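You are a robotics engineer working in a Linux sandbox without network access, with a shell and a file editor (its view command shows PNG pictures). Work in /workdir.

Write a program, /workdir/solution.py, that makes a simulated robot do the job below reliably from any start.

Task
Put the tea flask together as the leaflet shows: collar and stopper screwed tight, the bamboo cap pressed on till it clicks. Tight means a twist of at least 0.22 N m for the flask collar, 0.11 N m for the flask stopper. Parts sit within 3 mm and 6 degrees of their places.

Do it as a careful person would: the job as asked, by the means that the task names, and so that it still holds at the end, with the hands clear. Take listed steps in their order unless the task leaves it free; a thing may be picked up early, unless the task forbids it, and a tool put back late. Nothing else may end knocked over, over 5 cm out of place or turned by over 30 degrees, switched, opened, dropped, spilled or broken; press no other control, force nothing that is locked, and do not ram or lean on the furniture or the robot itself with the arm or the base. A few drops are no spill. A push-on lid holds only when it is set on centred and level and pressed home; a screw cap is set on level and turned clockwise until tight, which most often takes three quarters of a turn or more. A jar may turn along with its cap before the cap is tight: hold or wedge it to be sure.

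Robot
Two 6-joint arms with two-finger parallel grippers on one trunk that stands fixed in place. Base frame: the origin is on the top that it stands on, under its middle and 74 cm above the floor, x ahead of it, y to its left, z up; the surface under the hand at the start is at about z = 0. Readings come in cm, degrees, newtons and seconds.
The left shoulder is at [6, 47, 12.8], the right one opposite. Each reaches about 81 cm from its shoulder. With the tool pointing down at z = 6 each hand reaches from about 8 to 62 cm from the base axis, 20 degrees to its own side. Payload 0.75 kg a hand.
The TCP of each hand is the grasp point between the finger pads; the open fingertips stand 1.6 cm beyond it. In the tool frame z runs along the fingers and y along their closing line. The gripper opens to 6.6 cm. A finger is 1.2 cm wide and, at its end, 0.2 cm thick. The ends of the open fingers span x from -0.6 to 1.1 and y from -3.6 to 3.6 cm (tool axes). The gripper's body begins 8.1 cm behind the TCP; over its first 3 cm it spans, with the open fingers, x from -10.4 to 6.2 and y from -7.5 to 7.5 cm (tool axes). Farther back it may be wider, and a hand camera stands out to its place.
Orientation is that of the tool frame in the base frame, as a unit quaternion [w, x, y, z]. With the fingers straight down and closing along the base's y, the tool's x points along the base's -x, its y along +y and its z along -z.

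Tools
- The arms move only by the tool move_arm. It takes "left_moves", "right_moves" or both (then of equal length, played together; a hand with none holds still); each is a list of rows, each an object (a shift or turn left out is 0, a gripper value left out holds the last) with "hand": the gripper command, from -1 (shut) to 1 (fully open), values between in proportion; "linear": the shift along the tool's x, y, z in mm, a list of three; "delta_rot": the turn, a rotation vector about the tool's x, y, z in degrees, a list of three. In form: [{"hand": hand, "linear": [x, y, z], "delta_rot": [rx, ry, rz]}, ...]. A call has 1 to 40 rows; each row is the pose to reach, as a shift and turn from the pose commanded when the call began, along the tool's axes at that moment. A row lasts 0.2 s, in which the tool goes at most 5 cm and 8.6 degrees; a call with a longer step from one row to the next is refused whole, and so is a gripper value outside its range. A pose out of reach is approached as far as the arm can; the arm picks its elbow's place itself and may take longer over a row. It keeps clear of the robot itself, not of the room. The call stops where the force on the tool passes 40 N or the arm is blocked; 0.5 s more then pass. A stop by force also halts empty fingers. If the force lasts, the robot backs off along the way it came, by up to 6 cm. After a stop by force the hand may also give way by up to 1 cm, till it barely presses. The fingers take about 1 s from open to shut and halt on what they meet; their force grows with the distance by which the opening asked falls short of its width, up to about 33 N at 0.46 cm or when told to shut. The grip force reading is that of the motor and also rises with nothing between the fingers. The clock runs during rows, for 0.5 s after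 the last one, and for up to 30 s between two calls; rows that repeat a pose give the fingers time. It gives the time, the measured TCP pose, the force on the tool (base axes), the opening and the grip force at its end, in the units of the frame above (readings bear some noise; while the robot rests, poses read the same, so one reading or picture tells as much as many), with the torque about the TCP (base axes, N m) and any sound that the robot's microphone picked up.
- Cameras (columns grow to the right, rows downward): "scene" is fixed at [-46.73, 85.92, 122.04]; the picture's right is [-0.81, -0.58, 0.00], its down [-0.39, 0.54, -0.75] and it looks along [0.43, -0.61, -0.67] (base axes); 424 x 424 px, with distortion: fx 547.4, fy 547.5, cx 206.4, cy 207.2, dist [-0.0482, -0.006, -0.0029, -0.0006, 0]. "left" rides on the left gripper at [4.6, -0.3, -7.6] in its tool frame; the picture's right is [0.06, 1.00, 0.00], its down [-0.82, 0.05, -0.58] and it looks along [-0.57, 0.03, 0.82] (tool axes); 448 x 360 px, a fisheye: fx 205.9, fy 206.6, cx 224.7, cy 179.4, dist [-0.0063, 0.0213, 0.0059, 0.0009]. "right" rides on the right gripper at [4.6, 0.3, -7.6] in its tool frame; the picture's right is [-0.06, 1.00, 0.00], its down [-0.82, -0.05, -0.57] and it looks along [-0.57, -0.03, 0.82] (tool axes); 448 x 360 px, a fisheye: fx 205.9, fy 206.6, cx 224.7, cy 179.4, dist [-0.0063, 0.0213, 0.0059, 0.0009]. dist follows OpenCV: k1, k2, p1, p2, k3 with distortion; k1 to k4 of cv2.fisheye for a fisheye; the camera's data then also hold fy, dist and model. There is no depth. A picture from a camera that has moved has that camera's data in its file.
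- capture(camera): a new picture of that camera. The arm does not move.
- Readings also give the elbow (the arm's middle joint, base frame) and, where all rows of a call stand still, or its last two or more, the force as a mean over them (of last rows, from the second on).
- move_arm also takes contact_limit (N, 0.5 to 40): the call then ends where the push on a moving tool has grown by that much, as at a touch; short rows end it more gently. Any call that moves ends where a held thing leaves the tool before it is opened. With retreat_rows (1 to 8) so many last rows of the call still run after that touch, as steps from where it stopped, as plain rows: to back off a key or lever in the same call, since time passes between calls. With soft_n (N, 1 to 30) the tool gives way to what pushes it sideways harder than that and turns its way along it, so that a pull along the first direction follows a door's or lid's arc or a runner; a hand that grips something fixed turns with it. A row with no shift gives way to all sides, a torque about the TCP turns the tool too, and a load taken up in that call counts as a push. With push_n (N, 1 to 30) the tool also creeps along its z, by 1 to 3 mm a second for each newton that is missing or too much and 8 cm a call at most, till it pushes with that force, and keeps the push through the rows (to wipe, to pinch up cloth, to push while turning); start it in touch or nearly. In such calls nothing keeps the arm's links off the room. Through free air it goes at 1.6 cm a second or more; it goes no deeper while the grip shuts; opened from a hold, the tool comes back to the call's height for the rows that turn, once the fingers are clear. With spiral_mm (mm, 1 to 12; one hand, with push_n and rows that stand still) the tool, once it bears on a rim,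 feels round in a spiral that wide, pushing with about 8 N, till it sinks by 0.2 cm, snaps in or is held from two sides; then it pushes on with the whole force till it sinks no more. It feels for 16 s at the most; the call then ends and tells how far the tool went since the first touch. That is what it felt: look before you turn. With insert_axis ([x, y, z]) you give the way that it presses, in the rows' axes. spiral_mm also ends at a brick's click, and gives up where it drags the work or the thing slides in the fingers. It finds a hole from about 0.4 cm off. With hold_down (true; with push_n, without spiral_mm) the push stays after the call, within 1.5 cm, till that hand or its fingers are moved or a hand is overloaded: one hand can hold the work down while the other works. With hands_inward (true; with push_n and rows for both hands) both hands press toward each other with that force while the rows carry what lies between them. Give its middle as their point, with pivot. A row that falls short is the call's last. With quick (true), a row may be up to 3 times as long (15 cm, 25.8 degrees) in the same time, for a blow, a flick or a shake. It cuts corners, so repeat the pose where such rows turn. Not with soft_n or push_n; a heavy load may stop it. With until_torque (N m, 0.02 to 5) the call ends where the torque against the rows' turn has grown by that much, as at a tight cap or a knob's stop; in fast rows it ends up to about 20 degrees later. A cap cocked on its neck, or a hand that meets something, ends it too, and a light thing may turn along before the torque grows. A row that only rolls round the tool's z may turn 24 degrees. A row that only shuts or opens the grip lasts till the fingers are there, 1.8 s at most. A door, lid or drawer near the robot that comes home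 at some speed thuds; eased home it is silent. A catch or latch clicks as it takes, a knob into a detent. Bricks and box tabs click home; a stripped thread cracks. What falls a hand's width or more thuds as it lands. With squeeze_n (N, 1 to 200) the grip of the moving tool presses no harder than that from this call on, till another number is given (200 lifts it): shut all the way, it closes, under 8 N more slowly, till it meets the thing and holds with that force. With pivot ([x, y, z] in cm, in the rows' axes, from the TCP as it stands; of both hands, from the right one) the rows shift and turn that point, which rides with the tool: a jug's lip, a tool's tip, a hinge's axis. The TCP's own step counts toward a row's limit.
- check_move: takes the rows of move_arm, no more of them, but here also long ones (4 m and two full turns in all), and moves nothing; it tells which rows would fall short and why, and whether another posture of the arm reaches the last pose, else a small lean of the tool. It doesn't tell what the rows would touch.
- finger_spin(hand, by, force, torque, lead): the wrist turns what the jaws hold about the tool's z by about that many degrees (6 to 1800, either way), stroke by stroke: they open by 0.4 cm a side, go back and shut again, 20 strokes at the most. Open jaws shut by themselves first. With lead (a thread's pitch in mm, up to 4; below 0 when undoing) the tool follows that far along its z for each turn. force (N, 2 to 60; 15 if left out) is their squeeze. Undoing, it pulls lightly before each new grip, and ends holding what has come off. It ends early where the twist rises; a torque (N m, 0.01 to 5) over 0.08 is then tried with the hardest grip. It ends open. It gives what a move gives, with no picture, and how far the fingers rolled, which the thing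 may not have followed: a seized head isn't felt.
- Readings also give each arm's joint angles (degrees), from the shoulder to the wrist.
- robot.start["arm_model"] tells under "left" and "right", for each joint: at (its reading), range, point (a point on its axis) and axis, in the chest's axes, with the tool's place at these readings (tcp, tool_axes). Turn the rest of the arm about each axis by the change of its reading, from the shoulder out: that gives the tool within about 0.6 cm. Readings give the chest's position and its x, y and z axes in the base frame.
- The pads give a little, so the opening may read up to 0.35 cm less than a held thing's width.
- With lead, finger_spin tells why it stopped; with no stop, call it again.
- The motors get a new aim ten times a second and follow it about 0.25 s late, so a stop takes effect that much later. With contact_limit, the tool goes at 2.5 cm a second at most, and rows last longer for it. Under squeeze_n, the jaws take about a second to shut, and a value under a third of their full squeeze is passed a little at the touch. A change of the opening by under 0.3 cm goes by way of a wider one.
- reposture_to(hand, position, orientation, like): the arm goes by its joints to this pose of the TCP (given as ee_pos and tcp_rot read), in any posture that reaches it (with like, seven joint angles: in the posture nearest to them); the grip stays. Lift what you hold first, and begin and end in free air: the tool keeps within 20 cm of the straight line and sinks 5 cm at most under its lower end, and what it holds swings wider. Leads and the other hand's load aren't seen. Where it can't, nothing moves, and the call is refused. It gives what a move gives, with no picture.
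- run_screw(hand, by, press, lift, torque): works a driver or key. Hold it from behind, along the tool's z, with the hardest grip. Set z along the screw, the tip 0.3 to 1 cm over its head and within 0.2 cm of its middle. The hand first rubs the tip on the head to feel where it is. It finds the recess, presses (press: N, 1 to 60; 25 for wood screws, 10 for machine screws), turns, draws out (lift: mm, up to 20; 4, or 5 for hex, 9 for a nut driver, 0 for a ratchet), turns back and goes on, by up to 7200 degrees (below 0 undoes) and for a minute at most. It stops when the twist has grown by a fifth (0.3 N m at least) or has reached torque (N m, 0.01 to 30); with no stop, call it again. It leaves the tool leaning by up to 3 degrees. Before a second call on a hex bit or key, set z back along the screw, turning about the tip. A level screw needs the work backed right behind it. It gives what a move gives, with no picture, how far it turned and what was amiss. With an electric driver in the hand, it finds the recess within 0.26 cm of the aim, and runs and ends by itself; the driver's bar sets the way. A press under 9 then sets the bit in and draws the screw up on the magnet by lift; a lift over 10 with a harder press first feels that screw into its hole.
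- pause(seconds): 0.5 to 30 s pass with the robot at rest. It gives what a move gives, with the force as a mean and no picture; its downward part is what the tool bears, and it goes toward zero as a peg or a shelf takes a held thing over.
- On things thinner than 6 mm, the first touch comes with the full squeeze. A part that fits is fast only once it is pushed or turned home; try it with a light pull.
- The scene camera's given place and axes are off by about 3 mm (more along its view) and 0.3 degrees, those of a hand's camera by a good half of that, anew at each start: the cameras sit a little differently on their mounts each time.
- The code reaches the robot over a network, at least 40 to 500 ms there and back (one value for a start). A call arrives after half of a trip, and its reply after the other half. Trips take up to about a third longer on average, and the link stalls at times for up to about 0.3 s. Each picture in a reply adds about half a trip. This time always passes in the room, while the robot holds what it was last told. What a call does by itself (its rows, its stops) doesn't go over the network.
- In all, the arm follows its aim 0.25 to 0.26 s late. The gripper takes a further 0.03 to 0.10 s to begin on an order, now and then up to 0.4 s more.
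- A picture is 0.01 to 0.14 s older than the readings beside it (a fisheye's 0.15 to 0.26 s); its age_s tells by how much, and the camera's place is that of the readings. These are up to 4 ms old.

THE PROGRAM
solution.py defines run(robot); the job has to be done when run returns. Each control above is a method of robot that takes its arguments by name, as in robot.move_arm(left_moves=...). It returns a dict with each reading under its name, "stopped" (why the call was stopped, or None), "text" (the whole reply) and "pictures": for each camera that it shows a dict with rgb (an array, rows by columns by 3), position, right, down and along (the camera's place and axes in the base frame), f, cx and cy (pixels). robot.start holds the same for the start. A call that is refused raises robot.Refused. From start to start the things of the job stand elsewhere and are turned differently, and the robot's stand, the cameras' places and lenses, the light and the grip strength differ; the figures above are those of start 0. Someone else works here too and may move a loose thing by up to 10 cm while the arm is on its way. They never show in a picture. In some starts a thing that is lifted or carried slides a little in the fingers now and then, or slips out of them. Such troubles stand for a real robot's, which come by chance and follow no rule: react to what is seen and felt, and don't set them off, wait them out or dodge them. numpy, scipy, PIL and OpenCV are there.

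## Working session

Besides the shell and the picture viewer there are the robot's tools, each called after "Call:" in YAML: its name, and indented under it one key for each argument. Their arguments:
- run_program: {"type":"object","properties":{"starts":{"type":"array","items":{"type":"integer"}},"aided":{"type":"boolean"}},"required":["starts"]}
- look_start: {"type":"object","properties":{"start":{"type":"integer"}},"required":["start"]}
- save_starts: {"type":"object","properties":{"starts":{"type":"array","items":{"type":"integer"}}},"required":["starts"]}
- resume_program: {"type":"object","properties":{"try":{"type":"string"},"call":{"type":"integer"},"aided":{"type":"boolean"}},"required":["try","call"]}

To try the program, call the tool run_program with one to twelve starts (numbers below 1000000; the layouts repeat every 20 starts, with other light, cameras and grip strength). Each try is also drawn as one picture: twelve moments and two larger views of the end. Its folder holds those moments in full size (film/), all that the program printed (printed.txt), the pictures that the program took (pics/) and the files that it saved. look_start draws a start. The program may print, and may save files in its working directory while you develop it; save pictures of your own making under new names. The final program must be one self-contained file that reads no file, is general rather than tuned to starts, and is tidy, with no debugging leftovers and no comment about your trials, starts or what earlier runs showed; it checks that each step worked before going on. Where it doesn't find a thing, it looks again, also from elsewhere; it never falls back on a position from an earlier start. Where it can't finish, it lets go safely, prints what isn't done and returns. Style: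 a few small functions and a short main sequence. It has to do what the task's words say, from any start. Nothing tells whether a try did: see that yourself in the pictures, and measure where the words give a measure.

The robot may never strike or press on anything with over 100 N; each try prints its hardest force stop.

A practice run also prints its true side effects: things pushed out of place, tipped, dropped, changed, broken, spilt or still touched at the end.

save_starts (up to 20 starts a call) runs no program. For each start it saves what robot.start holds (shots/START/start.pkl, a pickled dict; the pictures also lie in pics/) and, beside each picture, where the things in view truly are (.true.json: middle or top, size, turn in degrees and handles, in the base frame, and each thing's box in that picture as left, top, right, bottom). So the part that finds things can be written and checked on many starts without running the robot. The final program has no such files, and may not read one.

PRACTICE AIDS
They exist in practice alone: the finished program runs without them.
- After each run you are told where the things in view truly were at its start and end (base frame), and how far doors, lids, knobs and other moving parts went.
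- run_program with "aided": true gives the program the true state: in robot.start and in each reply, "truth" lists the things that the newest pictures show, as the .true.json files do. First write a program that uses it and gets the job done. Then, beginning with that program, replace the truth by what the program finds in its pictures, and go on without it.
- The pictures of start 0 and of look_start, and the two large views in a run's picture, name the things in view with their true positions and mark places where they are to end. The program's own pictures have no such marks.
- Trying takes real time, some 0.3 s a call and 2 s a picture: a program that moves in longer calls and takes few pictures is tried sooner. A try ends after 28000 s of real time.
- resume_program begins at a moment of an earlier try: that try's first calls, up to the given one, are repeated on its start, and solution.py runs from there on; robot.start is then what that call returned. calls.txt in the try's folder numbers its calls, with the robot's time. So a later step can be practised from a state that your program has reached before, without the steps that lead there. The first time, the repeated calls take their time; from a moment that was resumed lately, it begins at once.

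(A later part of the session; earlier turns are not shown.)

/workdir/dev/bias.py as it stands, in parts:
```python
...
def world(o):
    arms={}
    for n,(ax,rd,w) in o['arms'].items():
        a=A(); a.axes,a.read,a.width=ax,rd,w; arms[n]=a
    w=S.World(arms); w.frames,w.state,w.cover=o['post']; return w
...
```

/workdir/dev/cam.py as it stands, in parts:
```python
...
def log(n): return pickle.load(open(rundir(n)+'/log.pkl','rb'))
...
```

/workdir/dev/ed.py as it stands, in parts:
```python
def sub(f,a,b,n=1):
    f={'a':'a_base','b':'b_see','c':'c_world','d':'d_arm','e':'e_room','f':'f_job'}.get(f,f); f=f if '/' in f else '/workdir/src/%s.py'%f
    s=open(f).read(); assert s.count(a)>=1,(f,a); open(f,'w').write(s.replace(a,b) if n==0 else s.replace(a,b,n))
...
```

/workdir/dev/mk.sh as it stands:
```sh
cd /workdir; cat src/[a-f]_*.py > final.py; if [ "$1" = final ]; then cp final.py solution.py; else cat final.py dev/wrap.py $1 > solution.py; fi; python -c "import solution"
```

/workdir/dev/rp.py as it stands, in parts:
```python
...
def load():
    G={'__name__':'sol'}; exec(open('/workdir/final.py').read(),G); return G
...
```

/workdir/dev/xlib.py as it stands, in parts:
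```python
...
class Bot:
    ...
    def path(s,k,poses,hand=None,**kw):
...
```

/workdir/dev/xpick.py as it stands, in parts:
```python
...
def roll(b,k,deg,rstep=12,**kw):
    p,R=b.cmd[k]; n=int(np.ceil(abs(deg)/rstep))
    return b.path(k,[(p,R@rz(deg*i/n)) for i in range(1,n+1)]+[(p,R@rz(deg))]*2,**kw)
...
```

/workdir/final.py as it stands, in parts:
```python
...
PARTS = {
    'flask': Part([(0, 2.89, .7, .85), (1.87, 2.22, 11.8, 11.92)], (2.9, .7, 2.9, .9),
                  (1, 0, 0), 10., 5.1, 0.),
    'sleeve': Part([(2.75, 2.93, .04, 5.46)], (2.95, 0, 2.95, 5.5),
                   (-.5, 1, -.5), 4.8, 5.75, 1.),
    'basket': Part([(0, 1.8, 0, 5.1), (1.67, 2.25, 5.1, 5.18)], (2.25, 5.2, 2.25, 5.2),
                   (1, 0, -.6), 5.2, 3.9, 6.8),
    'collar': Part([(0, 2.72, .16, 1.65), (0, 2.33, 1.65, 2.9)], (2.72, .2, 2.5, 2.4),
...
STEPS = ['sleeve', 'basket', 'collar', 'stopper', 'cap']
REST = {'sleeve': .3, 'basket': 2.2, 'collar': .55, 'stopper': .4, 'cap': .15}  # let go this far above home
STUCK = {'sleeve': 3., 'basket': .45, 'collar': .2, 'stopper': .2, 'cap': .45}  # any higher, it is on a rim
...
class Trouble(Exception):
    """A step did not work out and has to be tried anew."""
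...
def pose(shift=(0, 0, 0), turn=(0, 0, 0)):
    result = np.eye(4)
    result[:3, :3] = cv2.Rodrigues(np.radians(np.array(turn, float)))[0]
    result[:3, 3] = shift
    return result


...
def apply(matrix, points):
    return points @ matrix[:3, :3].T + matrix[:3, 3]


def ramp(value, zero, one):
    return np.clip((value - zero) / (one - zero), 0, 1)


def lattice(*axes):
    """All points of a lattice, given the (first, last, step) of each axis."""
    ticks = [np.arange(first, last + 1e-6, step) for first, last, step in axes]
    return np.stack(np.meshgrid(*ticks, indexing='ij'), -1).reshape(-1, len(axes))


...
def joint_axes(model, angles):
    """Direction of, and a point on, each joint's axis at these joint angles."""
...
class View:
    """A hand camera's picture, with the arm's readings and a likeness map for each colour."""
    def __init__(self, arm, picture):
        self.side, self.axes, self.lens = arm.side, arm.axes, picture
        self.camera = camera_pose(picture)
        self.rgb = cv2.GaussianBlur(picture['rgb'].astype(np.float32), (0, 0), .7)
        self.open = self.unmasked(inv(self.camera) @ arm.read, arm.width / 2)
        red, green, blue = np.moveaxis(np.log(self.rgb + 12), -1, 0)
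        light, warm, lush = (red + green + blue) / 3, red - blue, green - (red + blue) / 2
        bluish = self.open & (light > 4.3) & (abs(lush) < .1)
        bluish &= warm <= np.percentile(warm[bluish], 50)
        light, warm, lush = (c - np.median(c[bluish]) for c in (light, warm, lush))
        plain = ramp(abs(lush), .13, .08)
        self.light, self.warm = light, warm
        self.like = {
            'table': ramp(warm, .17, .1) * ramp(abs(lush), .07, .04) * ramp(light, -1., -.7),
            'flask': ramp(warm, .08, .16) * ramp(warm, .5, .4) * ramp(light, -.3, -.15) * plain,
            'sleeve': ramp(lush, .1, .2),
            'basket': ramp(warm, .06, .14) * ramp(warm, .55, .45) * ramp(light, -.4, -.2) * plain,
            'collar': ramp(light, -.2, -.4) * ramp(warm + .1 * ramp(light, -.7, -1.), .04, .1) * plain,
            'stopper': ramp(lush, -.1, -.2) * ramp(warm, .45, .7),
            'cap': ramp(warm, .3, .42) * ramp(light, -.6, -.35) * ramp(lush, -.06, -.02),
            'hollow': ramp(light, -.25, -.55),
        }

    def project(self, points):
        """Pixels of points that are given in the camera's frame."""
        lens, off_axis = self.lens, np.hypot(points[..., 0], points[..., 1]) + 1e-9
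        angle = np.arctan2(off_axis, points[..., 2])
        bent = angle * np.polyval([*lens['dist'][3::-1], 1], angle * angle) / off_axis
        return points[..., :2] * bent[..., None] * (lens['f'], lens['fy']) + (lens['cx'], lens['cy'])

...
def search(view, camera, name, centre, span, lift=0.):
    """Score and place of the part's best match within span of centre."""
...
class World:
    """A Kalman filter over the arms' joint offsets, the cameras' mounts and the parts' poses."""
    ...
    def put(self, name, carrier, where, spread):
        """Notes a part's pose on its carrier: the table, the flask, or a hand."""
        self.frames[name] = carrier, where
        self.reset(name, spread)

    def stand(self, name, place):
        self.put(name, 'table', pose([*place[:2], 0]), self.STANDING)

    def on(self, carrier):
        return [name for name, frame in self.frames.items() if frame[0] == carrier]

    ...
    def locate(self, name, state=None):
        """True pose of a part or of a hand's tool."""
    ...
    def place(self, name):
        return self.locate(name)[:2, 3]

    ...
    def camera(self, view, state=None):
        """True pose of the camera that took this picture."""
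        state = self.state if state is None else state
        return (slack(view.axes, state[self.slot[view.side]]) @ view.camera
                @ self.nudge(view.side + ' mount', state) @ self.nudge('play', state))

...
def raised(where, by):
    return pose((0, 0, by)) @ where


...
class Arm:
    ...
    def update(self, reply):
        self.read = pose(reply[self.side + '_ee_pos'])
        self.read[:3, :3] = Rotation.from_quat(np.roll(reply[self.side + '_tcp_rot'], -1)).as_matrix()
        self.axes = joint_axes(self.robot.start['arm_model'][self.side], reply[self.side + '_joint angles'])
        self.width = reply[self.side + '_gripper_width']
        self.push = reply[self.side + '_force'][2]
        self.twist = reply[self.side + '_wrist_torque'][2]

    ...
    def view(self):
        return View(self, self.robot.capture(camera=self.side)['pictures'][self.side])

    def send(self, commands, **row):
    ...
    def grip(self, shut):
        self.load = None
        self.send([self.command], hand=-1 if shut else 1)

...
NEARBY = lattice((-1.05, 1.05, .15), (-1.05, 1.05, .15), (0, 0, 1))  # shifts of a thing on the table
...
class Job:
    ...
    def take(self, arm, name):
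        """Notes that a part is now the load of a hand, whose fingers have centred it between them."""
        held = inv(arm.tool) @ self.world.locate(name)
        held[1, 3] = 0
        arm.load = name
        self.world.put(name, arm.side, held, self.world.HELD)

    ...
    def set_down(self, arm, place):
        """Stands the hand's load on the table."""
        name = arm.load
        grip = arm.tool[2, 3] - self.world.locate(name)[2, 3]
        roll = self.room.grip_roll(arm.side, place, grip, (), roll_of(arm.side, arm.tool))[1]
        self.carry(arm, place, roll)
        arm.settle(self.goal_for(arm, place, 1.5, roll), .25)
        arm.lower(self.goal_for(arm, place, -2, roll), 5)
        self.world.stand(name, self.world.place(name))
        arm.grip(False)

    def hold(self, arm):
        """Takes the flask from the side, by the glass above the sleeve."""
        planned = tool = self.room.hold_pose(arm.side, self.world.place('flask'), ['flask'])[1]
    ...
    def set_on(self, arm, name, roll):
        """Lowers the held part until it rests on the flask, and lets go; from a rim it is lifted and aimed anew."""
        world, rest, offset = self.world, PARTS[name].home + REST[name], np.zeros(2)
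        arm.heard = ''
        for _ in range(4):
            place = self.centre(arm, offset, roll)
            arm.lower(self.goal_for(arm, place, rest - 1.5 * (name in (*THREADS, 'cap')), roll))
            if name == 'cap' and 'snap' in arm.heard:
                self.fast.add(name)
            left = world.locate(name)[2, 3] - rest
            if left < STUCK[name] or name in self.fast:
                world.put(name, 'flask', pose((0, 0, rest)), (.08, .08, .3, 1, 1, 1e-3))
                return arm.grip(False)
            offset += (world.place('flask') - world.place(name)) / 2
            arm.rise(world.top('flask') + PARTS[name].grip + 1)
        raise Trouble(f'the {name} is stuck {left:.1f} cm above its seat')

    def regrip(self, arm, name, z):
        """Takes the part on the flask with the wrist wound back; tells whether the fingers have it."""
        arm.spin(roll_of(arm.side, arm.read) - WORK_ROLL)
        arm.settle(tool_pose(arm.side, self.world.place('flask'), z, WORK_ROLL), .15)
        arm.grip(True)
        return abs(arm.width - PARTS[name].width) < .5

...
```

```bash
cd /workdir/dev && ls ../shots | wc -l; ls; python - <<'E'
import pickle,glob,numpy as np
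rows=[]
for d in sorted(glob.glob('../runs/0*_start*')):
    try: L,_=pickle.load(open(d+'/log.pkl','rb'))
    except Exception: continue
    for side in('left','right'):
        ims=[c['r']['pictures'][side]['rgb'] for c in L[1:40] if c['name']=='capture' and side in c['r'].get('pictures',{})][:3]
        if not ims: continue
        px=np.vstack([im[20:130,120:330].reshape(-1,3) for im in ims]); px=px[px[:,2].astype(int)>px[:,0]]
        rows.append((np.median(px,0).astype(int).tolist(),d[8:],side))
seen={}
for r in rows: seen[(r[1].split('start')[1],r[2])]=r
rows=sorted(seen.values(),key=lambda r:sum(r[0])); print(len(rows)); print(*rows[:4],sep='\n'); print(*rows[-12:],sep='\n')
E
```

```text
40
am3.py
ba.py
ba2.py
bias.py
bias2.py
bias3.py
cam.py
col.py
drift.py
dz.py
e1.py
e2.py
ed.py
final_030.py
h_blind.py
h_cock.py
h_drop.py
h_look.py
h_move.py
h_rim.py
h_snag.py
kin.py
lay.py
left.py
lit.py
m322.png
m_sto.png
mk.sh
pics.py
pnp0.py
res.py
rp.py
scr.py
seq408.png
snagplot.png
sv.py
t1.py
t2.py
t3.py
t4.py
t5.py
t6.py
t7.py
trk.py
tw.py
v406.png
v406.py
v408.png
v408.py
wrap.py
x1.py
x2.py
x3.py
x4.py
x5.py
x6.py
x7.py
xlib.py
xpick.py
182
([102, 125, 150], '019_start41', 'right')
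([111, 127, 143], '042_start0', 'right')
([112, 134, 152], '043_start403', 'right')
([110, 133, 158], '042_start14', 'right')
([183, 209, 239], '043_start401', 'left')
([182, 208, 242], '026_start201', 'right')
([177, 210, 246], '028_start226', 'left')
([176, 212, 252], '045_start1', 'left')
([176, 217, 255], '028_start229', 'right')
([194, 218, 238], '024_start127', 'right')
([183, 218, 251], '028_start221', 'left')
([202, 224, 242], '024_start127', 'left')
([188, 226, 254], '028_start228', 'right')
([192, 224, 253], '037_start6', 'left')
([201, 230, 254], '024_start118', 'right')
([212, 244, 254], '043_start406', 'left')
```

Call:
save_starts:
  starts: [1020,1021,1022,1023,1024,1025,1026,1027,1028,1029,1030,1031,1032,1033,1034,1035,1036,1037,1038,1039]

```text
shots/1020: start.pkl, pics/000_scene.true.json, pics/000_right.true.json, pics/000_left.true.json
shots/1021: start.pkl, pics/000_scene.true.json, pics/000_right.true.json, pics/000_left.true.json
shots/1022: start.pkl, pics/000_scene.true.json, pics/000_right.true.json, pics/000_left.true.json
shots/1023: start.pkl, pics/000_scene.true.json, pics/000_right.true.json, pics/000_left.true.json
shots/1024: start.pkl, pics/000_scene.true.json, pics/000_right.true.json, pics/000_left.true.json
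shots/1025: start.pkl, pics/000_scene.true.json, pics/000_right.true.json, pics/000_left.true.json
shots/1026: start.pkl, pics/000_scene.true.json, pics/000_right.true.json, pics/000_left.true.json
shots/1027: start.pkl, pics/000_scene.true.json, pics/000_right.true.json, pics/000_left.true.json
shots/1028: start.pkl, pics/000_scene.true.json, pics/000_right.true.json, pics/000_left.true.json
shots/1029: start.pkl, pics/000_scene.true.json, pics/000_right.true.json, pics/000_left.true.json
shots/1030: start.pkl, pics/000_scene.true.json, pics/000_right.true.json, pics/000_left.true.json
shots/1031: start.pkl, pics/000_scene.true.json, pics/000_right.true.json, pics/000_left.true.json
shots/1032: start.pkl, pics/000_scene.true.json, pics/000_right.true.json, pics/000_left.true.json
shots/1033: start.pkl, pics/000_scene.true.json, pics/000_right.true.json, pics/000_left.true.json
shots/1034: start.pkl, pics/000_scene.true.json, pics/000_right.true.json, pics/000_left.true.json
shots/1035: start.pkl, pics/000_scene.true.json, pics/000_right.true.json, pics/000_left.true.json
shots/1036: start.pkl, pics/000_scene.true.json, pics/000_right.true.json, pics/000_left.true.json
shots/1037: start.pkl, pics/000_scene.true.json, pics/000_right.true.json, pics/000_left.true.json
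shots/1038: start.pkl, pics/000_scene.true.json, pics/000_right.true.json, pics/000_left.true.json
shots/1039: start.pkl, pics/000_scene.true.json, pics/000_right.true.json, pics/000_left.true.json
```

Call:
save_starts:
  starts: [1040,1041,1042,1043,1044,1045,1046,1047,1048,1049,1050,1051,1052,1053,1054,1055,1056,1057,1058,1059]

```text
shots/1040: start.pkl, pics/000_scene.true.json, pics/000_right.true.json, pics/000_left.true.json
shots/1041: start.pkl, pics/000_scene.true.json, pics/000_right.true.json, pics/000_left.true.json
shots/1042: start.pkl, pics/000_scene.true.json, pics/000_right.true.json, pics/000_left.true.json
shots/1043: start.pkl, pics/000_scene.true.json, pics/000_right.true.json, pics/000_left.true.json
shots/1044: start.pkl, pics/000_scene.true.json, pics/000_right.true.json, pics/000_left.true.json
shots/1045: start.pkl, pics/000_scene.true.json, pics/000_right.true.json, pics/000_left.true.json
shots/1046: start.pkl, pics/000_scene.true.json, pics/000_right.true.json, pics/000_left.true.json
shots/1047: start.pkl, pics/000_scene.true.json, pics/000_right.true.json, pics/000_left.true.json
shots/1048: start.pkl, pics/000_scene.true.json, pics/000_right.true.json, pics/000_left.true.json
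shots/1049: start.pkl, pics/000_scene.true.json, pics/000_right.true.json, pics/000_left.true.json
shots/1050: start.pkl, pics/000_scene.true.json, pics/000_right.true.json, pics/000_left.true.json
shots/1051: start.pkl, pics/000_scene.true.json, pics/000_right.true.json, pics/000_left.true.json
shots/1052: start.pkl, pics/000_scene.true.json, pics/000_right.true.json, pics/000_left.true.json
shots/1053: start.pkl, pics/000_scene.true.json, pics/000_right.true.json, pics/000_left.true.json
shots/1054: start.pkl, pics/000_scene.true.json, pics/000_right.true.json, pics/000_left.true.json
shots/1055: start.pkl, pics/000_scene.true.json, pics/000_right.true.json, pics/000_left.true.json
shots/1056: start.pkl, pics/000_scene.true.json, pics/000_right.true.json, pics/000_left.true.json
shots/1057: start.pkl, pics/000_scene.true.json, pics/000_right.true.json, pics/000_left.true.json
shots/1058: start.pkl, pics/000_scene.true.json, pics/000_right.true.json, pics/000_left.true.json
shots/1059: start.pkl, pics/000_scene.true.json, pics/000_right.true.json, pics/000_left.true.json
```

Call:
save_starts:
  starts: [1060,1061,1062,1063,1064,1065,1066,1067,1068,1069,1070,1071,1072,1073,1074,1075,1076,1077,1078,1079]

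```text
shots/1060: start.pkl, pics/000_scene.true.json, pics/000_right.true.json, pics/000_left.true.json
shots/1061: start.pkl, pics/000_scene.true.json, pics/000_right.true.json, pics/000_left.true.json
shots/1062: start.pkl, pics/000_scene.true.json, pics/000_right.true.json, pics/000_left.true.json
shots/1063: start.pkl, pics/000_scene.true.json, pics/000_right.true.json, pics/000_left.true.json
shots/1064: start.pkl, pics/000_scene.true.json, pics/000_right.true.json, pics/000_left.true.json
shots/1065: start.pkl, pics/000_scene.true.json, pics/000_right.true.json, pics/000_left.true.json
shots/1066: start.pkl, pics/000_scene.true.json, pics/000_right.true.json, pics/000_left.true.json
shots/1067: start.pkl, pics/000_scene.true.json, pics/000_right.true.json, pics/000_left.true.json
shots/1068: start.pkl, pics/000_scene.true.json, pics/000_right.true.json, pics/000_left.true.json
shots/1069: start.pkl, pics/000_scene.true.json, pics/000_right.true.json, pics/000_left.true.json
shots/1070: start.pkl, pics/000_scene.true.json, pics/000_right.true.json, pics/000_left.true.json
shots/1071: start.pkl, pics/000_scene.true.json, pics/000_right.true.json, pics/000_left.true.json
shots/1072: start.pkl, pics/000_scene.true.json, pics/000_right.true.json, pics/000_left.true.json
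shots/1073: start.pkl, pics/000_scene.true.json, pics/000_right.true.json, pics/000_left.true.json
shots/1074: start.pkl, pics/000_scene.true.json, pics/000_right.true.json, pics/000_left.true.json
shots/1075: start.pkl, pics/000_scene.true.json, pics/000_right.true.json, pics/000_left.true.json
shots/1076: start.pkl, pics/000_scene.true.json, pics/000_right.true.json, pics/000_left.true.json
shots/1077: start.pkl, pics/000_scene.true.json, pics/000_right.true.json, pics/000_left.true.json
shots/1078: start.pkl, pics/000_scene.true.json, pics/000_right.true.json, pics/000_left.true.json
shots/1079: start.pkl, pics/000_scene.true.json, pics/000_right.true.json, pics/000_left.true.json
```

Call:
save_starts:
  starts: [1080,1081,1082,1083,1084,1085,1086,1087,1088,1089,1090,1091,1092,1093,1094,1095,1096,1097,1098,1099]

```text
shots/1080: start.pkl, pics/000_scene.true.json, pics/000_right.true.json, pics/000_left.true.json
shots/1081: start.pkl, pics/000_scene.true.json, pics/000_right.true.json, pics/000_left.true.json
shots/1082: start.pkl, pics/000_scene.true.json, pics/000_right.true.json, pics/000_left.true.json
shots/1083: start.pkl, pics/000_scene.true.json, pics/000_right.true.json, pics/000_left.true.json
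shots/1084: start.pkl, pics/000_scene.true.json, pics/000_right.true.json, pics/000_left.true.json
shots/1085: start.pkl, pics/000_scene.true.json, pics/000_right.true.json, pics/000_left.true.json
shots/1086: start.pkl, pics/000_scene.true.json, pics/000_right.true.json, pics/000_left.true.json
shots/1087: start.pkl, pics/000_scene.true.json, pics/000_right.true.json, pics/000_left.true.json
shots/1088: start.pkl, pics/000_scene.true.json, pics/000_right.true.json, pics/000_left.true.json
shots/1089: start.pkl, pics/000_scene.true.json, pics/000_right.true.json, pics/000_left.true.json
shots/1090: start.pkl, pics/000_scene.true.json, pics/000_right.true.json, pics/000_left.true.json
shots/1091: start.pkl, pics/000_scene.true.json, pics/000_right.true.json, pics/000_left.true.json
shots/1092: start.pkl, pics/000_scene.true.json, pics/000_right.true.json, pics/000_left.true.json
shots/1093: start.pkl, pics/000_scene.true.json, pics/000_right.true.json, pics/000_left.true.json
shots/1094: start.pkl, pics/000_scene.true.json, pics/000_right.true.json, pics/000_left.true.json
shots/1095: start.pkl, pics/000_scene.true.json, pics/000_right.true.json, pics/000_left.true.json
shots/1096: start.pkl, pics/000_scene.true.json, pics/000_right.true.json, pics/000_left.true.json
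shots/1097: start.pkl, pics/000_scene.true.json, pics/000_right.true.json, pics/000_left.true.json
shots/1098: start.pkl, pics/000_scene.true.json, pics/000_right.true.json, pics/000_left.true.json
shots/1099: start.pkl, pics/000_scene.true.json, pics/000_right.true.json, pics/000_left.true.json
```

```bash
cd /workdir/dev && cat lit.py sv.py | head -70; python - <<'E'
import pickle,glob,numpy as np
rows=[]
for d in sorted(glob.glob('../shots/*')):
    S=pickle.load(open(d+'/start.pkl','rb'))
    for side in('left','right'):
        im=S['pictures'][side]['rgb']
        px=im[20:130,120:330].reshape(-1,3); px=px[px[:,2].astype(int)>px[:,0]]
        rows.append((np.median(px,0).astype(int).tolist(),d[9:],side))
rows=sorted(rows,key=lambda r:sum(r[0])); print(len(rows)); print(*rows[:4],sep='\n'); print(*rows[-12:],sep='\n')
E
```

```text
import sys,glob,pickle,numpy as np,cv2
rows=[]
for b in sys.argv[1:]:
  for d in sorted(glob.glob(f'../runs/{b}_start*')):
    try: log,_=pickle.load(open(d+'/log.pkl','rb'))
    except Exception as e: continue
    for side in('left','right'):
        v=[]
        for c in log:
            if c['name']=='capture' and c['k']['camera']==side and 'pictures' in c['r']:
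                rgb=c['r']['pictures'][side]['rgb'].astype(np.float32)[3:290,60:388]
                r,g,bl=np.moveaxis(np.log(rgb+12),-1,0); light,warm,lush=(r+g+bl)/3,r-bl,g-(r+bl)/2
                m=(light>4.3)&(abs(lush)<.1); n=m.sum(); m&=warm<=np.percentile(warm[m],50)
                v.append((n/m.size,np.median(light[m]),np.median(warm[m]),np.median(lush[m])))
        if v:
            v=np.array(v); rows.append((d.split('/')[-1],side,v[:,0].min(),v[:,1].min(),np.median(v[:,1]),np.median(v[:,2]),np.median(v[:,3])))
A=np.array([r[2:] for r in rows]); print(len(rows),'cols: min share, min light, med light, warm, lush')
for q in(0,5,50,95,100): print(q,np.percentile(A,q,axis=0).round(3))
for r in sorted(rows,key=lambda r:r[2])[:4]: print(r[:2],np.round(r[2:],2))
from cam import *
import glob
def surveys():
    out={}
    for d in glob.glob('/workdir/runs/01[34]_start*'):
        out[int(d.split('start')[-1])]=pickle.load(open(d+'/log.pkl','rb'))
    return dict(sorted(out.items()))
240
([108, 124, 140], '0', 'right')
([107, 125, 144], '1033', 'right')
([112, 136, 154], '5', 'right')
([114, 133, 156], '1002', 'left')
([184, 214, 250], '1032', 'right')
([186, 217, 246], '1027', 'right')
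([189, 226, 248], '1073', 'left')
([190, 221, 253], '1007', 'right')
([194, 224, 252], '1067', 'left')
([190, 228, 254], '1', 'left')
([196, 225, 254], '1015', 'left')
([195, 227, 254], '6', 'left')
([210, 230, 253], '1092', 'right')
([203, 242, 254], '1071', 'left')
([202, 244, 255], '1026', 'right')
([216, 253, 255], '1026', 'left')
```

```bash
cd /workdir/dev && cat ed.py && python - <<'E'
from ed import *
sub('a',"(1, 0, -.6), 5.2, 3.9, 6.8)","(1, 0, -.6), 5.4, 4., 6.8)")
sub('a',"'basket': 2.2,","'basket': 2.,")
sub('f',"""        self.world.stand(name, self.world.place(name))
        arm.grip(False)
""","""        self.world.stand(name, self.world.place(name))
        arm.grip(False)
        if name == 'basket':
            arm.send([raised(arm.command, -.8)])  # strips a caught flange off the finger
""")
sub('f',"""                world.put(name, 'flask', pose((0, 0, rest)), (.08, .08, .3, 1, 1, 1e-3))
                return arm.grip(False)
""","""                self.release(arm, name)
                return world.put(name, 'flask', pose((0, 0, rest)), (.08, .08, .3, 1, 1, 1e-3))
""")
sub('f',"""    def regrip(self""","""    def release(self, arm, name):
        \"\"\"Opens the fingers over the flask, and looks whether the basket's thin flange stays caught on one.\"\"\"
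        arm.grip(False)
        if name == 'basket' and self.world.align(arm.view(), [name], np.zeros(3), NEARBY)[0] > .55:
            arm.grip(True)
            if arm.width > PARTS[name].width - .7:
                self.take(arm, name)
                raise Trouble('the basket hangs on a finger')
            arm.grip(False)

    def regrip(self""")
E
cat > h_rel.py <<'E'
# ======== harness: prints how well the basket shows in the open fingers ========
_al=World.align
def align(w,v,names,o,sh):
    r=_al(w,v,names,o,sh)
    if names==['basket'] and sh is NEARBY and w.frames['basket'][0] in w.arms: print('hang share %.2f'%r[0],r[1])
    return r
World.align=align
E
sh mk.sh dev/h_rel.py
```

```text
def sub(f,a,b,n=1):
    f={'a':'a_base','b':'b_see','c':'c_world','d':'d_arm','e':'e_room','f':'f_job'}.get(f,f); f=f if '/' in f else '/workdir/src/%s.py'%f
    s=open(f).read(); assert s.count(a)>=1,(f,a); open(f,'w').write(s.replace(a,b) if n==0 else s.replace(a,b,n))
def between(f,a,b,new):
    f={'a':'a_base','b':'b_see','c':'c_world','d':'d_arm','e':'e_room','f':'f_job'}.get(f,f); f=f if '/' in f else '/workdir/src/%s.py'%f
    s=open(f).read(); i=s.index(a); j=s.index(b,i+1) if b else len(s); open(f,'w').write(s[:i]+new+s[j:])
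```

Call:
run_program:
  starts: [1026,1071,1092,1033,408,1015]
  aided: true

```text
start 1026: the program ran to its end; ended at 589 s after 418 calls; force stops 0; side effects: none; picture: runs/052_start1026/film.png
truly, at the start (base frame, cm): glass flask middle [22.8, -16.7, 6.0], turned 66.0 degrees; grip sleeve middle [14.0, 15.1, 2.8], turned 157.0 degrees; leaf basket middle [19.3, -3.0, 2.7], turned -27.0 degrees; flask collar middle [31.6, 15.4, 1.5], turned -92.0 degrees; flask stopper middle [34.3, -6.9, 1.2], turned -105.0 degrees; bamboo flask cap middle [26.7, 5.6, 1.7], turned -131.0 degrees; long mould wall middle [35.0, 55.5, 3.6], turned -93.0 degrees; dark wedge middle [26.2, 51.0, 1.9], turned -100.0 degrees; short mould wall middle [27.0, 60.0, 1.8], turned -10.0 degrees; press block middle [18.0, 57.0, 3.1], turned -96.0 degrees; iron mould bed middle [26.0, 76.0, 1.9], turned -90.0 degrees; brick mould leaflet middle [54.4, 76.0, 13.3], turned -90.0 degrees; steel lock bar middle [37.5, 78.0, 0.5], turned -2.0 degrees
truly, at the end (base frame, cm): glass flask middle [17.8, 2.3, 6.0], turned 103.0 degrees; grip sleeve middle [17.8, 2.4, 3.8], turned 144.0 degrees; leaf basket middle [17.8, 2.3, 9.5], turned 57.0 degrees; flask collar middle [17.8, 2.3, 12.2], turned -126.0 degrees; bamboo flask cap middle [17.8, 2.3, 14.2], turned -110.0 degrees; dark wedge middle [26.2, 51.0, 1.9], turned -100.0 degrees; press block middle [18.0, 57.0, 3.1], turned -96.0 degrees; long mould wall middle [35.0, 55.5, 3.6], turned -93.0 degrees; short mould wall middle [27.0, 60.0, 1.8], turned -10.0 degrees
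hang share 0.31 [0.75 1.05 0.  ]
real 498

start 1071: the program ran to its end; ended at 624 s after 397 calls; force stops 0; side effects: none; picture: runs/052_start1071/film.png
truly, at the start (base frame, cm): glass flask middle [20.4, -4.3, 6.0], turned 59.0 degrees; grip sleeve middle [23.9, 20.6, 2.8], turned -117.0 degrees; leaf basket middle [39.6, -17.7, 2.7], turned 109.0 degrees; flask collar middle [20.9, 9.9, 1.5], turned -141.0 degrees; flask stopper middle [24.1, -16.7, 1.2], turned -6.0 degrees; bamboo flask cap middle [30.2, 9.7, 1.7], turned -90.0 degrees; long mould wall middle [40.0, 50.5, 3.6], turned -93.0 degrees; dark wedge middle [31.2, 46.0, 1.9], turned -100.0 degrees; short mould wall middle [32.0, 55.0, 1.8], turned -10.0 degrees; press block middle [23.0, 52.0, 3.1], turned -96.0 degrees; brick mould leaflet middle [59.4, 71.0, 13.3], turned -90.0 degrees; iron mould bed middle [31.0, 71.0, 1.9], turned -90.0 degrees; steel lock bar middle [42.5, 73.0, 0.5], turned -2.0 degrees; tea flask leaflet middle [56.8, -3.3, 13.3], turned -96.0 degrees
truly, at the end (base frame, cm): glass flask middle [18.8, -2.9, 6.0], turned 58.0 degrees; grip sleeve middle [18.9, -2.8, 3.8], turned -140.0 degrees; leaf basket middle [18.8, -2.8, 9.5], turned 137.0 degrees; flask collar middle [18.8, -2.9, 12.2], turned -113.0 degrees; bamboo flask cap middle [18.8, -2.9, 14.2], turned -108.0 degrees; dark wedge middle [31.2, 46.0, 1.9], turned -100.0 degrees; press block middle [23.0, 52.0, 3.1], turned -96.0 degrees; short mould wall middle [32.0, 55.0, 1.8], turned -10.0 degrees; long mould wall middle [40.0, 50.5, 3.6], turned -93.0 degrees
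hang share 0.32 [0.6  1.05 0.  ]
real 547

start 1092: the program ran to its end; ended at 629 s after 382 calls; force stops 0; side effects: none; picture: runs/052_start1092/film.png
truly, at the start (base frame, cm): glass flask middle [30.8, -14.8, 6.0], turned -168.0 degrees; grip sleeve middle [24.3, 4.0, 2.8], turned 117.0 degrees; leaf basket middle [35.4, -28.4, 2.7], turned -174.0 degrees; flask collar middle [30.2, 15.0, 1.5], turned -117.0 degrees; flask stopper middle [38.8, -0.4, 1.2], turned -149.0 degrees; bamboo flask cap middle [18.6, -8.5, 1.7], turned 73.0 degrees; long mould wall middle [40.0, 50.5, 3.6], turned -93.0 degrees; dark wedge middle [31.1, 46.0, 1.9], turned -100.0 degrees; short mould wall middle [32.0, 55.0, 1.8], turned -10.0 degrees; press block middle [23.0, 52.0, 3.1], turned -96.0 degrees; brick mould leaflet middle [59.3, 71.0, 13.3], turned -90.0 degrees; iron mould bed middle [31.0, 71.0, 1.9], turned -90.0 degrees; steel lock bar middle [42.5, 73.0, 0.5], turned -2.0 degrees; tea flask leaflet middle [55.8, -7.5, 13.3], turned -81.0 degrees
truly, at the end (base frame, cm): glass flask middle [16.3, 1.6, 6.0], turned -144.0 degrees; grip sleeve middle [16.4, 1.5, 3.8], turned -14.0 degrees; leaf basket middle [16.2, 1.6, 9.5], turned -135.0 degrees; flask collar middle [16.3, 1.6, 12.2], turned -150.0 degrees; bamboo flask cap middle [16.3, 1.6, 14.2], turned -9.0 degrees; dark wedge middle [31.1, 46.0, 1.9], turned -100.0 degrees; short mould wall middle [32.0, 55.0, 1.8], turned -10.0 degrees; long mould wall middle [40.0, 50.5, 3.6], turned -93.0 degrees
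hang share 0.35 [0.9  0.75 0.  ]
real 518

start 1033: the program ran to its end; ended at 647 s after 436 calls; force stops 0; side effects: none; picture: runs/052_start1033/film.png
truly, at the start (base frame, cm): glass flask middle [17.3, 15.8, 6.0], turned 47.0 degrees; grip sleeve middle [18.9, -7.8, 2.8], turned -17.0 degrees; leaf basket middle [22.0, 1.9, 2.7], turned -163.0 degrees; flask collar middle [29.7, 2.5, 1.5], turned -83.0 degrees; flask stopper middle [32.3, -17.4, 1.2], turned 65.0 degrees; bamboo flask cap middle [28.1, 12.2, 1.7], turned 107.0 degrees; long mould wall middle [35.0, 55.5, 3.6], turned -93.0 degrees; dark wedge middle [26.2, 51.0, 1.9], turned -100.0 degrees; short mould wall middle [27.0, 60.0, 1.8], turned -10.0 degrees; tea flask leaflet middle [51.8, -5.1, 13.3], turned -89.0 degrees; press block middle [18.0, 57.0, 3.1], turned -96.0 degrees
truly, at the end (base frame, cm): glass flask middle [17.2, 2.6, 6.0], turned 40.0 degrees; grip sleeve middle [17.2, 2.7, 3.8], turned 62.0 degrees; leaf basket middle [17.2, 2.6, 9.5], turned 68.0 degrees; flask collar middle [17.2, 2.6, 12.2], turned -59.0 degrees; bamboo flask cap middle [17.2, 2.6, 14.3], turned 89.0 degrees; dark wedge middle [26.2, 51.0, 1.9], turned -100.0 degrees; press block middle [18.0, 57.0, 3.1], turned -96.0 degrees; long mould wall middle [35.0, 55.5, 3.6], turned -93.0 degrees; short mould wall middle [27.0, 60.0, 1.8], turned -10.0 degrees
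hang share 0.28 [-0.55 -1.    0.  ]
real 532

start 408: the program ran to its end; ended at 614 s after 400 calls; force stops 0; side effects: none; picture: runs/052_start408/film.png
truly, at the start (base frame, cm): glass flask middle [22.1, -7.1, 6.0], turned -67.0 degrees; grip sleeve middle [24.5, 24.6, 2.8], turned 29.0 degrees; leaf basket middle [25.5, 9.7, 2.7], turned 160.0 degrees; flask collar middle [39.0, 4.7, 1.5], turned 80.0 degrees; flask stopper middle [27.6, -20.1, 1.2], turned -104.0 degrees; bamboo flask cap middle [36.5, -8.1, 1.7], turned -62.0 degrees; tea flask leaflet middle [55.1, 10.5, 13.3], turned -88.0 degrees
truly, at the end (base frame, cm): glass flask middle [23.0, -1.4, 6.0], turned -65.0 degrees; grip sleeve middle [23.0, -1.4, 3.8], turned 9.0 degrees; leaf basket middle [23.0, -1.3, 9.5], turned -136.0 degrees; flask collar middle [23.0, -1.4, 12.2], turned -53.0 degrees; bamboo flask cap middle [23.0, -1.4, 14.2], turned -47.0 degrees; dark wedge middle [31.2, 51.0, 1.9], turned -100.0 degrees
hang share 0.27 [ 0.6  -0.98  0.  ]
real 515

start 1015: the program ran to its end; ended at 579 s after 417 calls; force stops 0; side effects: none; picture: runs/052_start1015/film.png
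truly, at the start (base frame, cm): glass flask middle [26.4, 2.1, 6.0], turned 98.0 degrees; grip sleeve middle [15.2, -10.0, 2.8], turned -58.0 degrees; leaf basket middle [24.0, -8.9, 2.7], turned 80.0 degrees; flask collar middle [21.2, 31.6, 1.5], turned -87.0 degrees; flask stopper middle [18.8, 14.0, 1.2], turned 100.0 degrees; bamboo flask cap middle [13.8, 2.1, 1.7], turned -22.0 degrees; tea flask leaflet middle [51.1, 0.4, 13.3], turned -87.0 degrees; dark wedge middle [26.2, 51.0, 1.9], turned -100.0 degrees; long mould wall middle [35.0, 55.5, 3.6], turned -93.0 degrees
truly, at the end (base frame, cm): glass flask middle [25.7, 0.5, 6.0], turned 96.0 degrees; grip sleeve middle [25.7, 0.6, 3.8], turned -51.0 degrees; leaf basket middle [25.6, 0.5, 9.5], turned -148.0 degrees; flask collar middle [25.7, 0.5, 12.2], turned -132.0 degrees; bamboo flask cap middle [25.7, 0.5, 14.2], turned 39.0 degrees; dark wedge middle [26.2, 51.0, 1.9], turned -100.0 degrees; press block middle [18.0, 57.0, 3.1], turned -96.0 degrees; long mould wall middle [35.0, 55.5, 3.6], turned -93.0 degrees; short mould wall middle [27.0, 60.0, 1.8], turned -10.0 degrees
hang share 0.28 [0.75 0.98 0.  ]
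real 502
```

```bash
cd /workdir/dev && cat rp.py | head -40; cat > h_replay.py <<'E'
# ======== harness: feeds a logged try's first replies, then goes on with the robot ========
PARTS['basket']=PARTS['basket']._replace(grip=5.2,width=3.9); REST['basket']=2.2
OLD=pickle.load(open('/workdir/runs/043_start408/log.pkl','rb'))[0]; UPTO=115
class Replay:
    def __init__(s,r): s.r=r; s.n=0; s.start=OLD[0]['r']; s.Refused=r.Refused
    def __getattr__(s,name):
        def f(**k):
            s.n+=1
            if s.n<=UPTO:
                assert OLD[s.n]['name']==name,(s.n,name); return OLD[s.n]['r']
            return getattr(s.r,name)(**k)
        return f
_run=run
def run(robot): _run(Replay(robot))
E
cat h_rel.py >> h_replay.py; sh mk.sh dev/h_replay.py
cat > capsc.py <<'E'
import sys,glob,pickle,types,numpy as np
sys.path.insert(0,'/workdir'); import final as F
def views(d):
    L,REF=pickle.load(open(d+'/log.pkl','rb'))
    for o in REF:
        axes,read,width=o['arms'][o['side']]
        read=None
        st=L[o['i']]['state']
        for j in range(len(L)):
            r=L[j]['r']
            if L[j]['name']=='capture' and r['pictures'].get(o['side']) is o['pic']: st=L[j]['state']; break
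        a=types.SimpleNamespace(side=o['side'],axes=o['axes'],width=st[o['side']+'_gripper_width'])
        a.read=F.pose(st[o['side']+'_ee_pos']); a.read[:3,:3]=F.Rotation.from_quat(np.roll(st[o['side']+'_tcp_rot'],-1)).as_matrix()
        w=F.World({'left':None,'right':None}); w.frames,w.state,w.cover=o['post']
        yield j,F.View(a,o['pic']),w,o
if __name__=='__main__':
  for d in sys.argv[1:]:
    out={}
    for j,v,w,o in views('../runs/'+d):
        for n in w.on('table'):
            if n=='flask' and w.on('flask'): continue
            p=v.project(F.apply(F.inv(w.camera(v)),np.array([[*w.place(n),1.5]])))[0]
            if not(25<p[1]<135 and 110<p[0]<340): continue
            s,pl=F.search(v,w.camera(v),n,w.place(n),1.2)
            out.setdefault(n,[]).append('%s%.2f'%(v.side[0],s))
    print(d); [print('  ',n,' '.join(x)) for n,x in out.items()]
E
python capsc.py 043_start406 052_start1026 052_start1071 052_start1092 052_start1033
```

```text
"""replays a run with its own solution.py; collects the refines"""
import sys,pickle,copy,numpy as np,cv2
from cam import sheet
class Fake:
    class Refused(Exception): pass
    def __init__(s,L,echo=0): s.L=L; s.i=0; s.start=L[0]['r']; s.echo=1
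    def __getattr__(s,name):
        def f(**k):
            s.i+=1
            if s.i>=len(s.L): raise KeyboardInterrupt
            e=s.L[s.i]; assert e['name']==name,(s.i,e['name'],name)
            if 'refused' in e['r']: raise s.Refused(e['r']['refused'])
            return e['r']
        return f
def replay(d,upto=9999):
    import os,io,contextlib
    if os.path.exists(d+'/refines.pkl'): return pickle.load(open(d+'/refines.pkl','rb'))
    return pickle.load(open(d+'/log.pkl','rb'))[1]
    G={'__name__':'sol'}; exec(open(d+'/solution.py').read(),G); L=pickle.load(open(d+'/log.pkl','rb')); F=Fake(L); out=[]; f=G['World'].refine
    def g(w,view,names,*a,**k):
        o=dict(i=F.i,side=view.side,pic=view.lens,arms={n:(x.axes,x.read,x.width) for n,x in w.arms.items()},axes=view.axes,names=names,a=a,pre=copy.deepcopy((w.frames,w.state,w.cover)),truth={t['name'].split()[-1]:t for t in L[F.i]['r'].get('truth') or []})
        r=f(w,view,names,*a,**k); o['post']=copy.deepcopy((w.frames,w.state,w.cover)); out.append(o); return r
    G['World'].refine=g
    with contextlib.redirect_stdout(io.StringIO()):
        try: G['run'](F)
        except KeyboardInterrupt: pass
    pickle.dump(out,open(d+'/refines.pkl','wb')); return out
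def load():
    G={'__name__':'sol'}; exec(open('/workdir/final.py').read(),G); return G
class A: pass
def restore(G,o,when='post'):
    arms={}
    for n,(ax,rd,w) in o['arms'].items(): a=arms[n]=A(); a.side=n; a.axes=ax; a.read=rd; a.width=w
    W=G['World'](arms); W.frames,W.state,W.cover=copy.deepcopy(o[when]); v=G['View'](arms[o['side']],o['pic']); v.axes=o['axes']; return W,v
def overlay(G,W,v,names,sc=4,half=(55,55),centre=None,gamma=.7):
    im=cv2.resize((255*(v.lens['rgb']/255.)**gamma).astype(np.uint8),None,fx=sc,fy=sc,interpolation=cv2.INTER_CUBIC); allp=[]
    for name,pts,px,nr,bl in W.edge_marks(v,names,.15):
        u=v.project(G['apply'](np.linalg.inv(W.camera(v))@W.locate(name),pts))
        if W.frames[name][0]!='table' or name=='flask' or len(names)==1: allp.append(u)
        for x in u: cv2.circle(im,tuple(((x+.5)*sc-.5).round().astype(int).tolist()),1,(255,0,255),-1)
043_start406
   sleeve l0.94 l0.94 l0.99 l0.94 l0.93
   collar l0.62 l0.95 l1.00 l0.97 l1.00
   cap l0.00 l0.84 l0.02 r0.52 l0.05 l0.04 l0.02 l0.05 l0.01 r0.94 r0.80 l0.03 l0.04 l0.12 l0.97 l0.00 l0.04 l0.00 l0.88 l0.00 l0.16 l0.00 l0.99 l0.20 l0.59 l0.40
   flask r0.83 r0.78 r0.83 r0.79 r0.83 l0.78 l0.33
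   basket r0.97 r0.85 l0.95 r1.00 r1.00 r1.00
   stopper r0.97 r1.00 r1.00
052_start1026
   sleeve l0.81 l0.94 l0.96 l0.94 l0.91
   collar l0.46 l1.00 l0.99 l0.93 l1.00
   cap l0.00 l0.76 l0.99 l0.03 l0.08 r0.04 l0.05 l0.01 l0.01 l0.06 l0.01 r0.81 l0.46 l0.68
   flask r0.85 r0.77 r0.82 r0.71 r0.89 l0.81 l0.32
   basket r0.99 r0.82 r0.98 l0.98 l0.84 r1.00 r1.00
   stopper r0.78 r1.00 r1.00
052_start1071
   sleeve l0.97 l0.96 l0.98 l0.98 l0.90
   collar l0.98 l0.99 l0.66 l0.92 l0.72
   cap l0.30 l0.99 l1.00 l0.35 l0.36 l0.70
   flask r0.95 r0.81 r0.70 r0.83 r0.88 l0.92 l0.39
   stopper r0.97 r1.00 r1.00 r0.60 r0.87 r0.84 r1.00 r1.00
   basket r1.00 r0.87 r0.95
052_start1092
   sleeve l0.97 l0.98 l0.65 l1.00 l0.91
   collar l0.97 l0.89 l1.00 l0.78
   cap r0.06 r0.93 r0.46 r0.11 r0.67 r0.43 r0.42 r0.89 r0.85 r0.76
   flask r0.78 r0.81 r0.80 r0.87 l0.76 l0.77 l0.37
   basket r1.00 r0.89 r1.00 r0.73 r0.67
   stopper r0.59
052_start1033
   flask l0.75 l0.80 l0.72 l0.82 r0.77 r0.41 r0.38
   basket l0.98 l0.99 l0.35 r0.96 r0.98 r0.66 r0.99 r1.00 r1.00 l1.00 l1.00
   collar l0.37 l1.00 l1.00 r0.32 r1.00 l0.78 l0.97 l1.00 l0.97
   cap l0.92 l1.00 l1.00 l0.98 l0.97 l0.67 l1.00 l1.00
   sleeve r1.00 r0.99 r0.83 r1.00 r0.91 r0.88
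   stopper r1.00 r1.00 r1.00
```

Call:
resume_program:
  try: "043_start408"
  call: 115

```text
start 408: the program ran to its end; ended at 718 s after 188 calls; force stops 0; side effects: none; picture: runs/053_start408/film.png
truly, at the start (base frame, cm): glass flask middle [22.1, -7.1, 6.0], turned -67.0 degrees; grip sleeve middle [24.5, 24.6, 2.8], turned 29.0 degrees; leaf basket middle [25.5, 9.7, 2.7], turned 160.0 degrees; flask collar middle [39.0, 4.7, 1.5], turned 80.0 degrees; flask stopper middle [27.6, -20.1, 1.2], turned -104.0 degrees; bamboo flask cap middle [36.5, -8.1, 1.7], turned -62.0 degrees; tea flask leaflet middle [55.1, 10.5, 13.3], turned -88.0 degrees
truly, at the end (base frame, cm): glass flask middle [18.2, -2.8, 6.0], turned -63.0 degrees; grip sleeve middle [18.2, -2.9, 3.8], turned 4.0 degrees; leaf basket middle [17.2, -2.5, 13.5], turned -177.0 degrees; flask collar middle [39.0, 4.7, 1.5], turned 80.0 degrees; flask stopper middle [27.6, -20.1, 1.2], turned -104.0 degrees; bamboo flask cap middle [36.5, -8.1, 1.7], turned -62.0 degrees; dark wedge middle [31.2, 51.0, 1.9], turned -100.0 degrees; press block middle [23.0, 57.0, 3.1], turned -96.0 degrees
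hang share 0.45 [1.05 0.15 0.  ]
Mounting the basket: the flask is not where it was
Mounting the basket: the basket is nowhere to be seen standing upright
Mounting the basket: the basket is nowhere to be seen standing upright
Mounting the basket: the basket is nowhere to be seen standing upright
Mounting the basket: the basket is nowhere to be seen standing upright
Mounting the basket: the basket is nowhere to be seen standing upright
Mounting the basket: the basket is nowhere to be seen standing upright
Not done: basket, collar, stopper, cap
real 412
```

```bash
cd /workdir/dev && python - <<'E'
from ed import *
sub('b',"""        plain = ramp(abs(lush), .13, .08)
""","""        plain, glare = ramp(abs(lush), .13, .08), ramp(self.rgb[..., 0], 240, 251)
""")
sub('b',"'cap': ramp(warm, .3, .42)","'cap': ramp(warm + .2 * glare, .3, .42)")
E
sh mk.sh; cat > hang.py <<'E'
from capsc import *
import copy,glob
def mk(L,j,side):
    st=L[j]['state']; a=types.SimpleNamespace(side=side,width=st[side+'_gripper_width'])
    a.axes=F.joint_axes(L[0]['r']['arm_model'][side],st[side+'_joint angles'])
    a.read=F.pose(st[side+'_ee_pos']); a.read[:3,:3]=F.Rotation.from_quat(np.roll(st[side+'_tcp_rot'],-1)).as_matrix(); return a
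for d in sorted(glob.glob('../runs/05[23]_start*')):
    L,REF=pickle.load(open(d+'/log.pkl','rb'))
    o=[o for o in REF if o['post'][0].get('basket',[0])[0] in('left','right')][-1]; side=o['side']
    j=next(j for j in range(o['i']+1,len(L)) if L[j]['name']=='capture')
    a=mk(L,j,side); w=F.World({'left':mk(L,j,'left'),'right':mk(L,j,'right')}); w.frames,w.state,w.cover=copy.deepcopy(o['post'])
    v=F.View(a,L[j]['r']['pictures'][side]); R=w.locate(side)[:3,:3]
    s1=w.align(v,['basket'],np.zeros(3),F.lattice((-.3,.3,.1),(-1.5,1.5,.1),(-.3,.3,.15))@R.T)
    w.put('basket','flask',F.pose((0,0,6.8)),[.1]*6)
    s2=w.align(v,['basket'],np.zeros(3),F.NEARBY)
    s3=w.align(v,['basket'],np.zeros(3),F.NEARBY/3)
    print(d[8:],'hang %.2f'%s1[0],(s1[1]@R).round(1),'home %.2f'%s2[0],s2[1].round(1),'near %.2f'%s3[0],s3[1].round(2))
E
python hang.py; python capsc.py 043_start406 052_start1026 052_start1071 052_start1092 052_start1033 | grep -v "sleeve\|collar\|flask\|basket\|stopper"
```

```text
052_start1015 hang 0.14 [0.3 0.4 0.3] home 0.79 [0. 0. 0.] near 0.86 [-0.05  0.    0.  ]
052_start1026 hang 0.19 [ 0.3 -0.4  0. ] home 0.77 [ 0.  -0.1  0. ] near 0.78 [ 0.   -0.18  0.  ]
052_start1033 hang 0.16 [0.3 0.2 0.3] home 0.87 [0.  0.1 0. ] near 0.92 [-0.02  0.05  0.  ]
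052_start1071 hang 0.18 [0.3 0.2 0.3] home 0.77 [-0.1  0.   0. ] near 0.79 [-0.12 -0.02  0.  ]
052_start1092 hang 0.20 [0.3 0.5 0.3] home 0.89 [-0.1  0.   0. ] near 0.92 [-0.05  0.05  0.  ]
052_start408 hang 0.20 [0.3 0.1 0.3] home 0.91 [0.  0.1 0. ] near 0.93 [-0.02  0.05  0.  ]
053_start408 hang 0.79 [-0.2 -1.3 -0.1] home 0.38 [ 0.6 -0.3  0. ] near 0.20 [ 0.35 -0.15  0.  ]
043_start406
   cap l0.02 l0.90 l0.09 r1.00 l0.16 l0.47 l0.34 l0.18 l0.38 r0.94 r0.82 l0.95 l0.23 l0.97 l0.98 l0.27 l0.30 l0.31 l0.99 l0.22 l0.66 l0.12 l0.99 l1.00 l0.93 l0.82
052_start1026
   cap l0.02 l0.99 l0.99 l0.39 l0.53 r0.61 l0.29 l0.15 l0.16 l0.15 l0.22 r0.82 l1.00 l0.99
052_start1071
   cap l0.31 l0.99 l1.00 l0.75 l1.00 l0.71
052_start1092
   cap r0.96 r0.98 r0.52 r0.15 r1.00 r0.43 r0.42 r1.00 r1.00 r0.76
052_start1033
   cap l0.92 l1.00 l1.00 l0.98 l0.97 l0.67 l1.00 l1.00
```

```bash
cd /workdir/dev && cat > capv.py <<'E'
from capsc import *
import cv2
T=[]
for d in sys.argv[1:]:
    for j,v,w,o in views('../runs/'+d):
        n='cap'
        if n not in w.on('table'): continue
        p=v.project(F.apply(F.inv(w.camera(v)),np.array([[*w.place(n),1.5]])))[0]
        if not(25<p[1]<135 and 110<p[0]<340): continue
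        s,pl=F.search(v,w.camera(v),n,w.place(n),1.2)
        if s<.6:
            c=lambda im:cv2.resize(cv2.getRectSubPix(im.astype(np.float32),(90,90),(float(p[0]),float(p[1]))),(150,150))
            a=c(v.rgb)[...,::-1].copy(); cv2.putText(a,'%d %.2f'%(j,s),(2,14),0,.5,(0,0,255),1)
            T.append(np.vstack([a]+[np.dstack([c(v.like[k])*255]*3) for k in('cap','table')]))
            x,y=p.astype(int); print(d[8:],j,v.rgb[y,x].round(),'warm %.2f light %.2f'%(v.warm[y,x],v.light[y,x]))
T=T[:24]
while len(T)%12: T.append(T[0]*0)
cv2.imwrite('capv.png',np.vstack([np.hstack(T[i:i+12]) for i in range(0,len(T),12)]))
E
python capv.py 043_start406 052_start1026 052_start1071 052_start1092
```

```text
t406 3 [205. 224. 229.] warm 0.04 light -0.08
t406 42 [254. 255. 254.] warm 0.12 light 0.04
t406 130 [255. 255. 254.] warm 0.17 light 0.08
t406 168 [255. 254. 234.] warm 0.28 light 0.07
t406 180 [254. 254. 233.] warm 0.24 light 0.04
t406 186 [255. 255. 255.] warm 0.19 light 0.10
t406 268 [255. 255. 243.] warm 0.21 light 0.05
t406 384 [254. 254. 237.] warm 0.21 light 0.03
t406 398 [255. 254. 249.] warm 0.17 light 0.05
t406 402 [255. 255. 246.] warm 0.19 light 0.05
t406 404 [255. 255. 251.] warm 0.15 light 0.04
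t406 416 [255. 255. 248.] warm 0.17 light 0.04
t406 422 [255. 255. 251.] warm 0.13 light 0.04
t1026 3 [192. 225. 251.] warm -0.06 light -0.05
t1026 41 [255. 255. 255.] warm 0.22 light 0.10
t1026 83 [255. 255. 255.] warm 0.28 light 0.16
t1026 125 [255. 255. 254.] warm 0.23 light 0.11
t1026 170 [255. 254. 254.] warm 0.18 light 0.08
t1026 182 [255. 255. 255.] warm 0.18 light 0.08
t1026 188 [254. 255. 255.] warm 0.16 light 0.14
t1026 270 [255. 255. 254.] warm 0.20 light 0.09
t1071 3 [219. 218. 181.] warm 0.50 light -0.02
t1092 18 [255. 255. 210.] warm 0.38 light 0.13
t1092 100 [201. 205. 216.] warm 0.12 light -0.01
t1092 259 [253. 241. 173.] warm 0.55 light 0.12
t1092 271 [253. 248. 179.] warm 0.51 light 0.06[ WARN:0@1.394] global loadsave.cpp:1063 imwrite_ Unsupported depth image for selected encoder is fallbacked to CV_8U.
```

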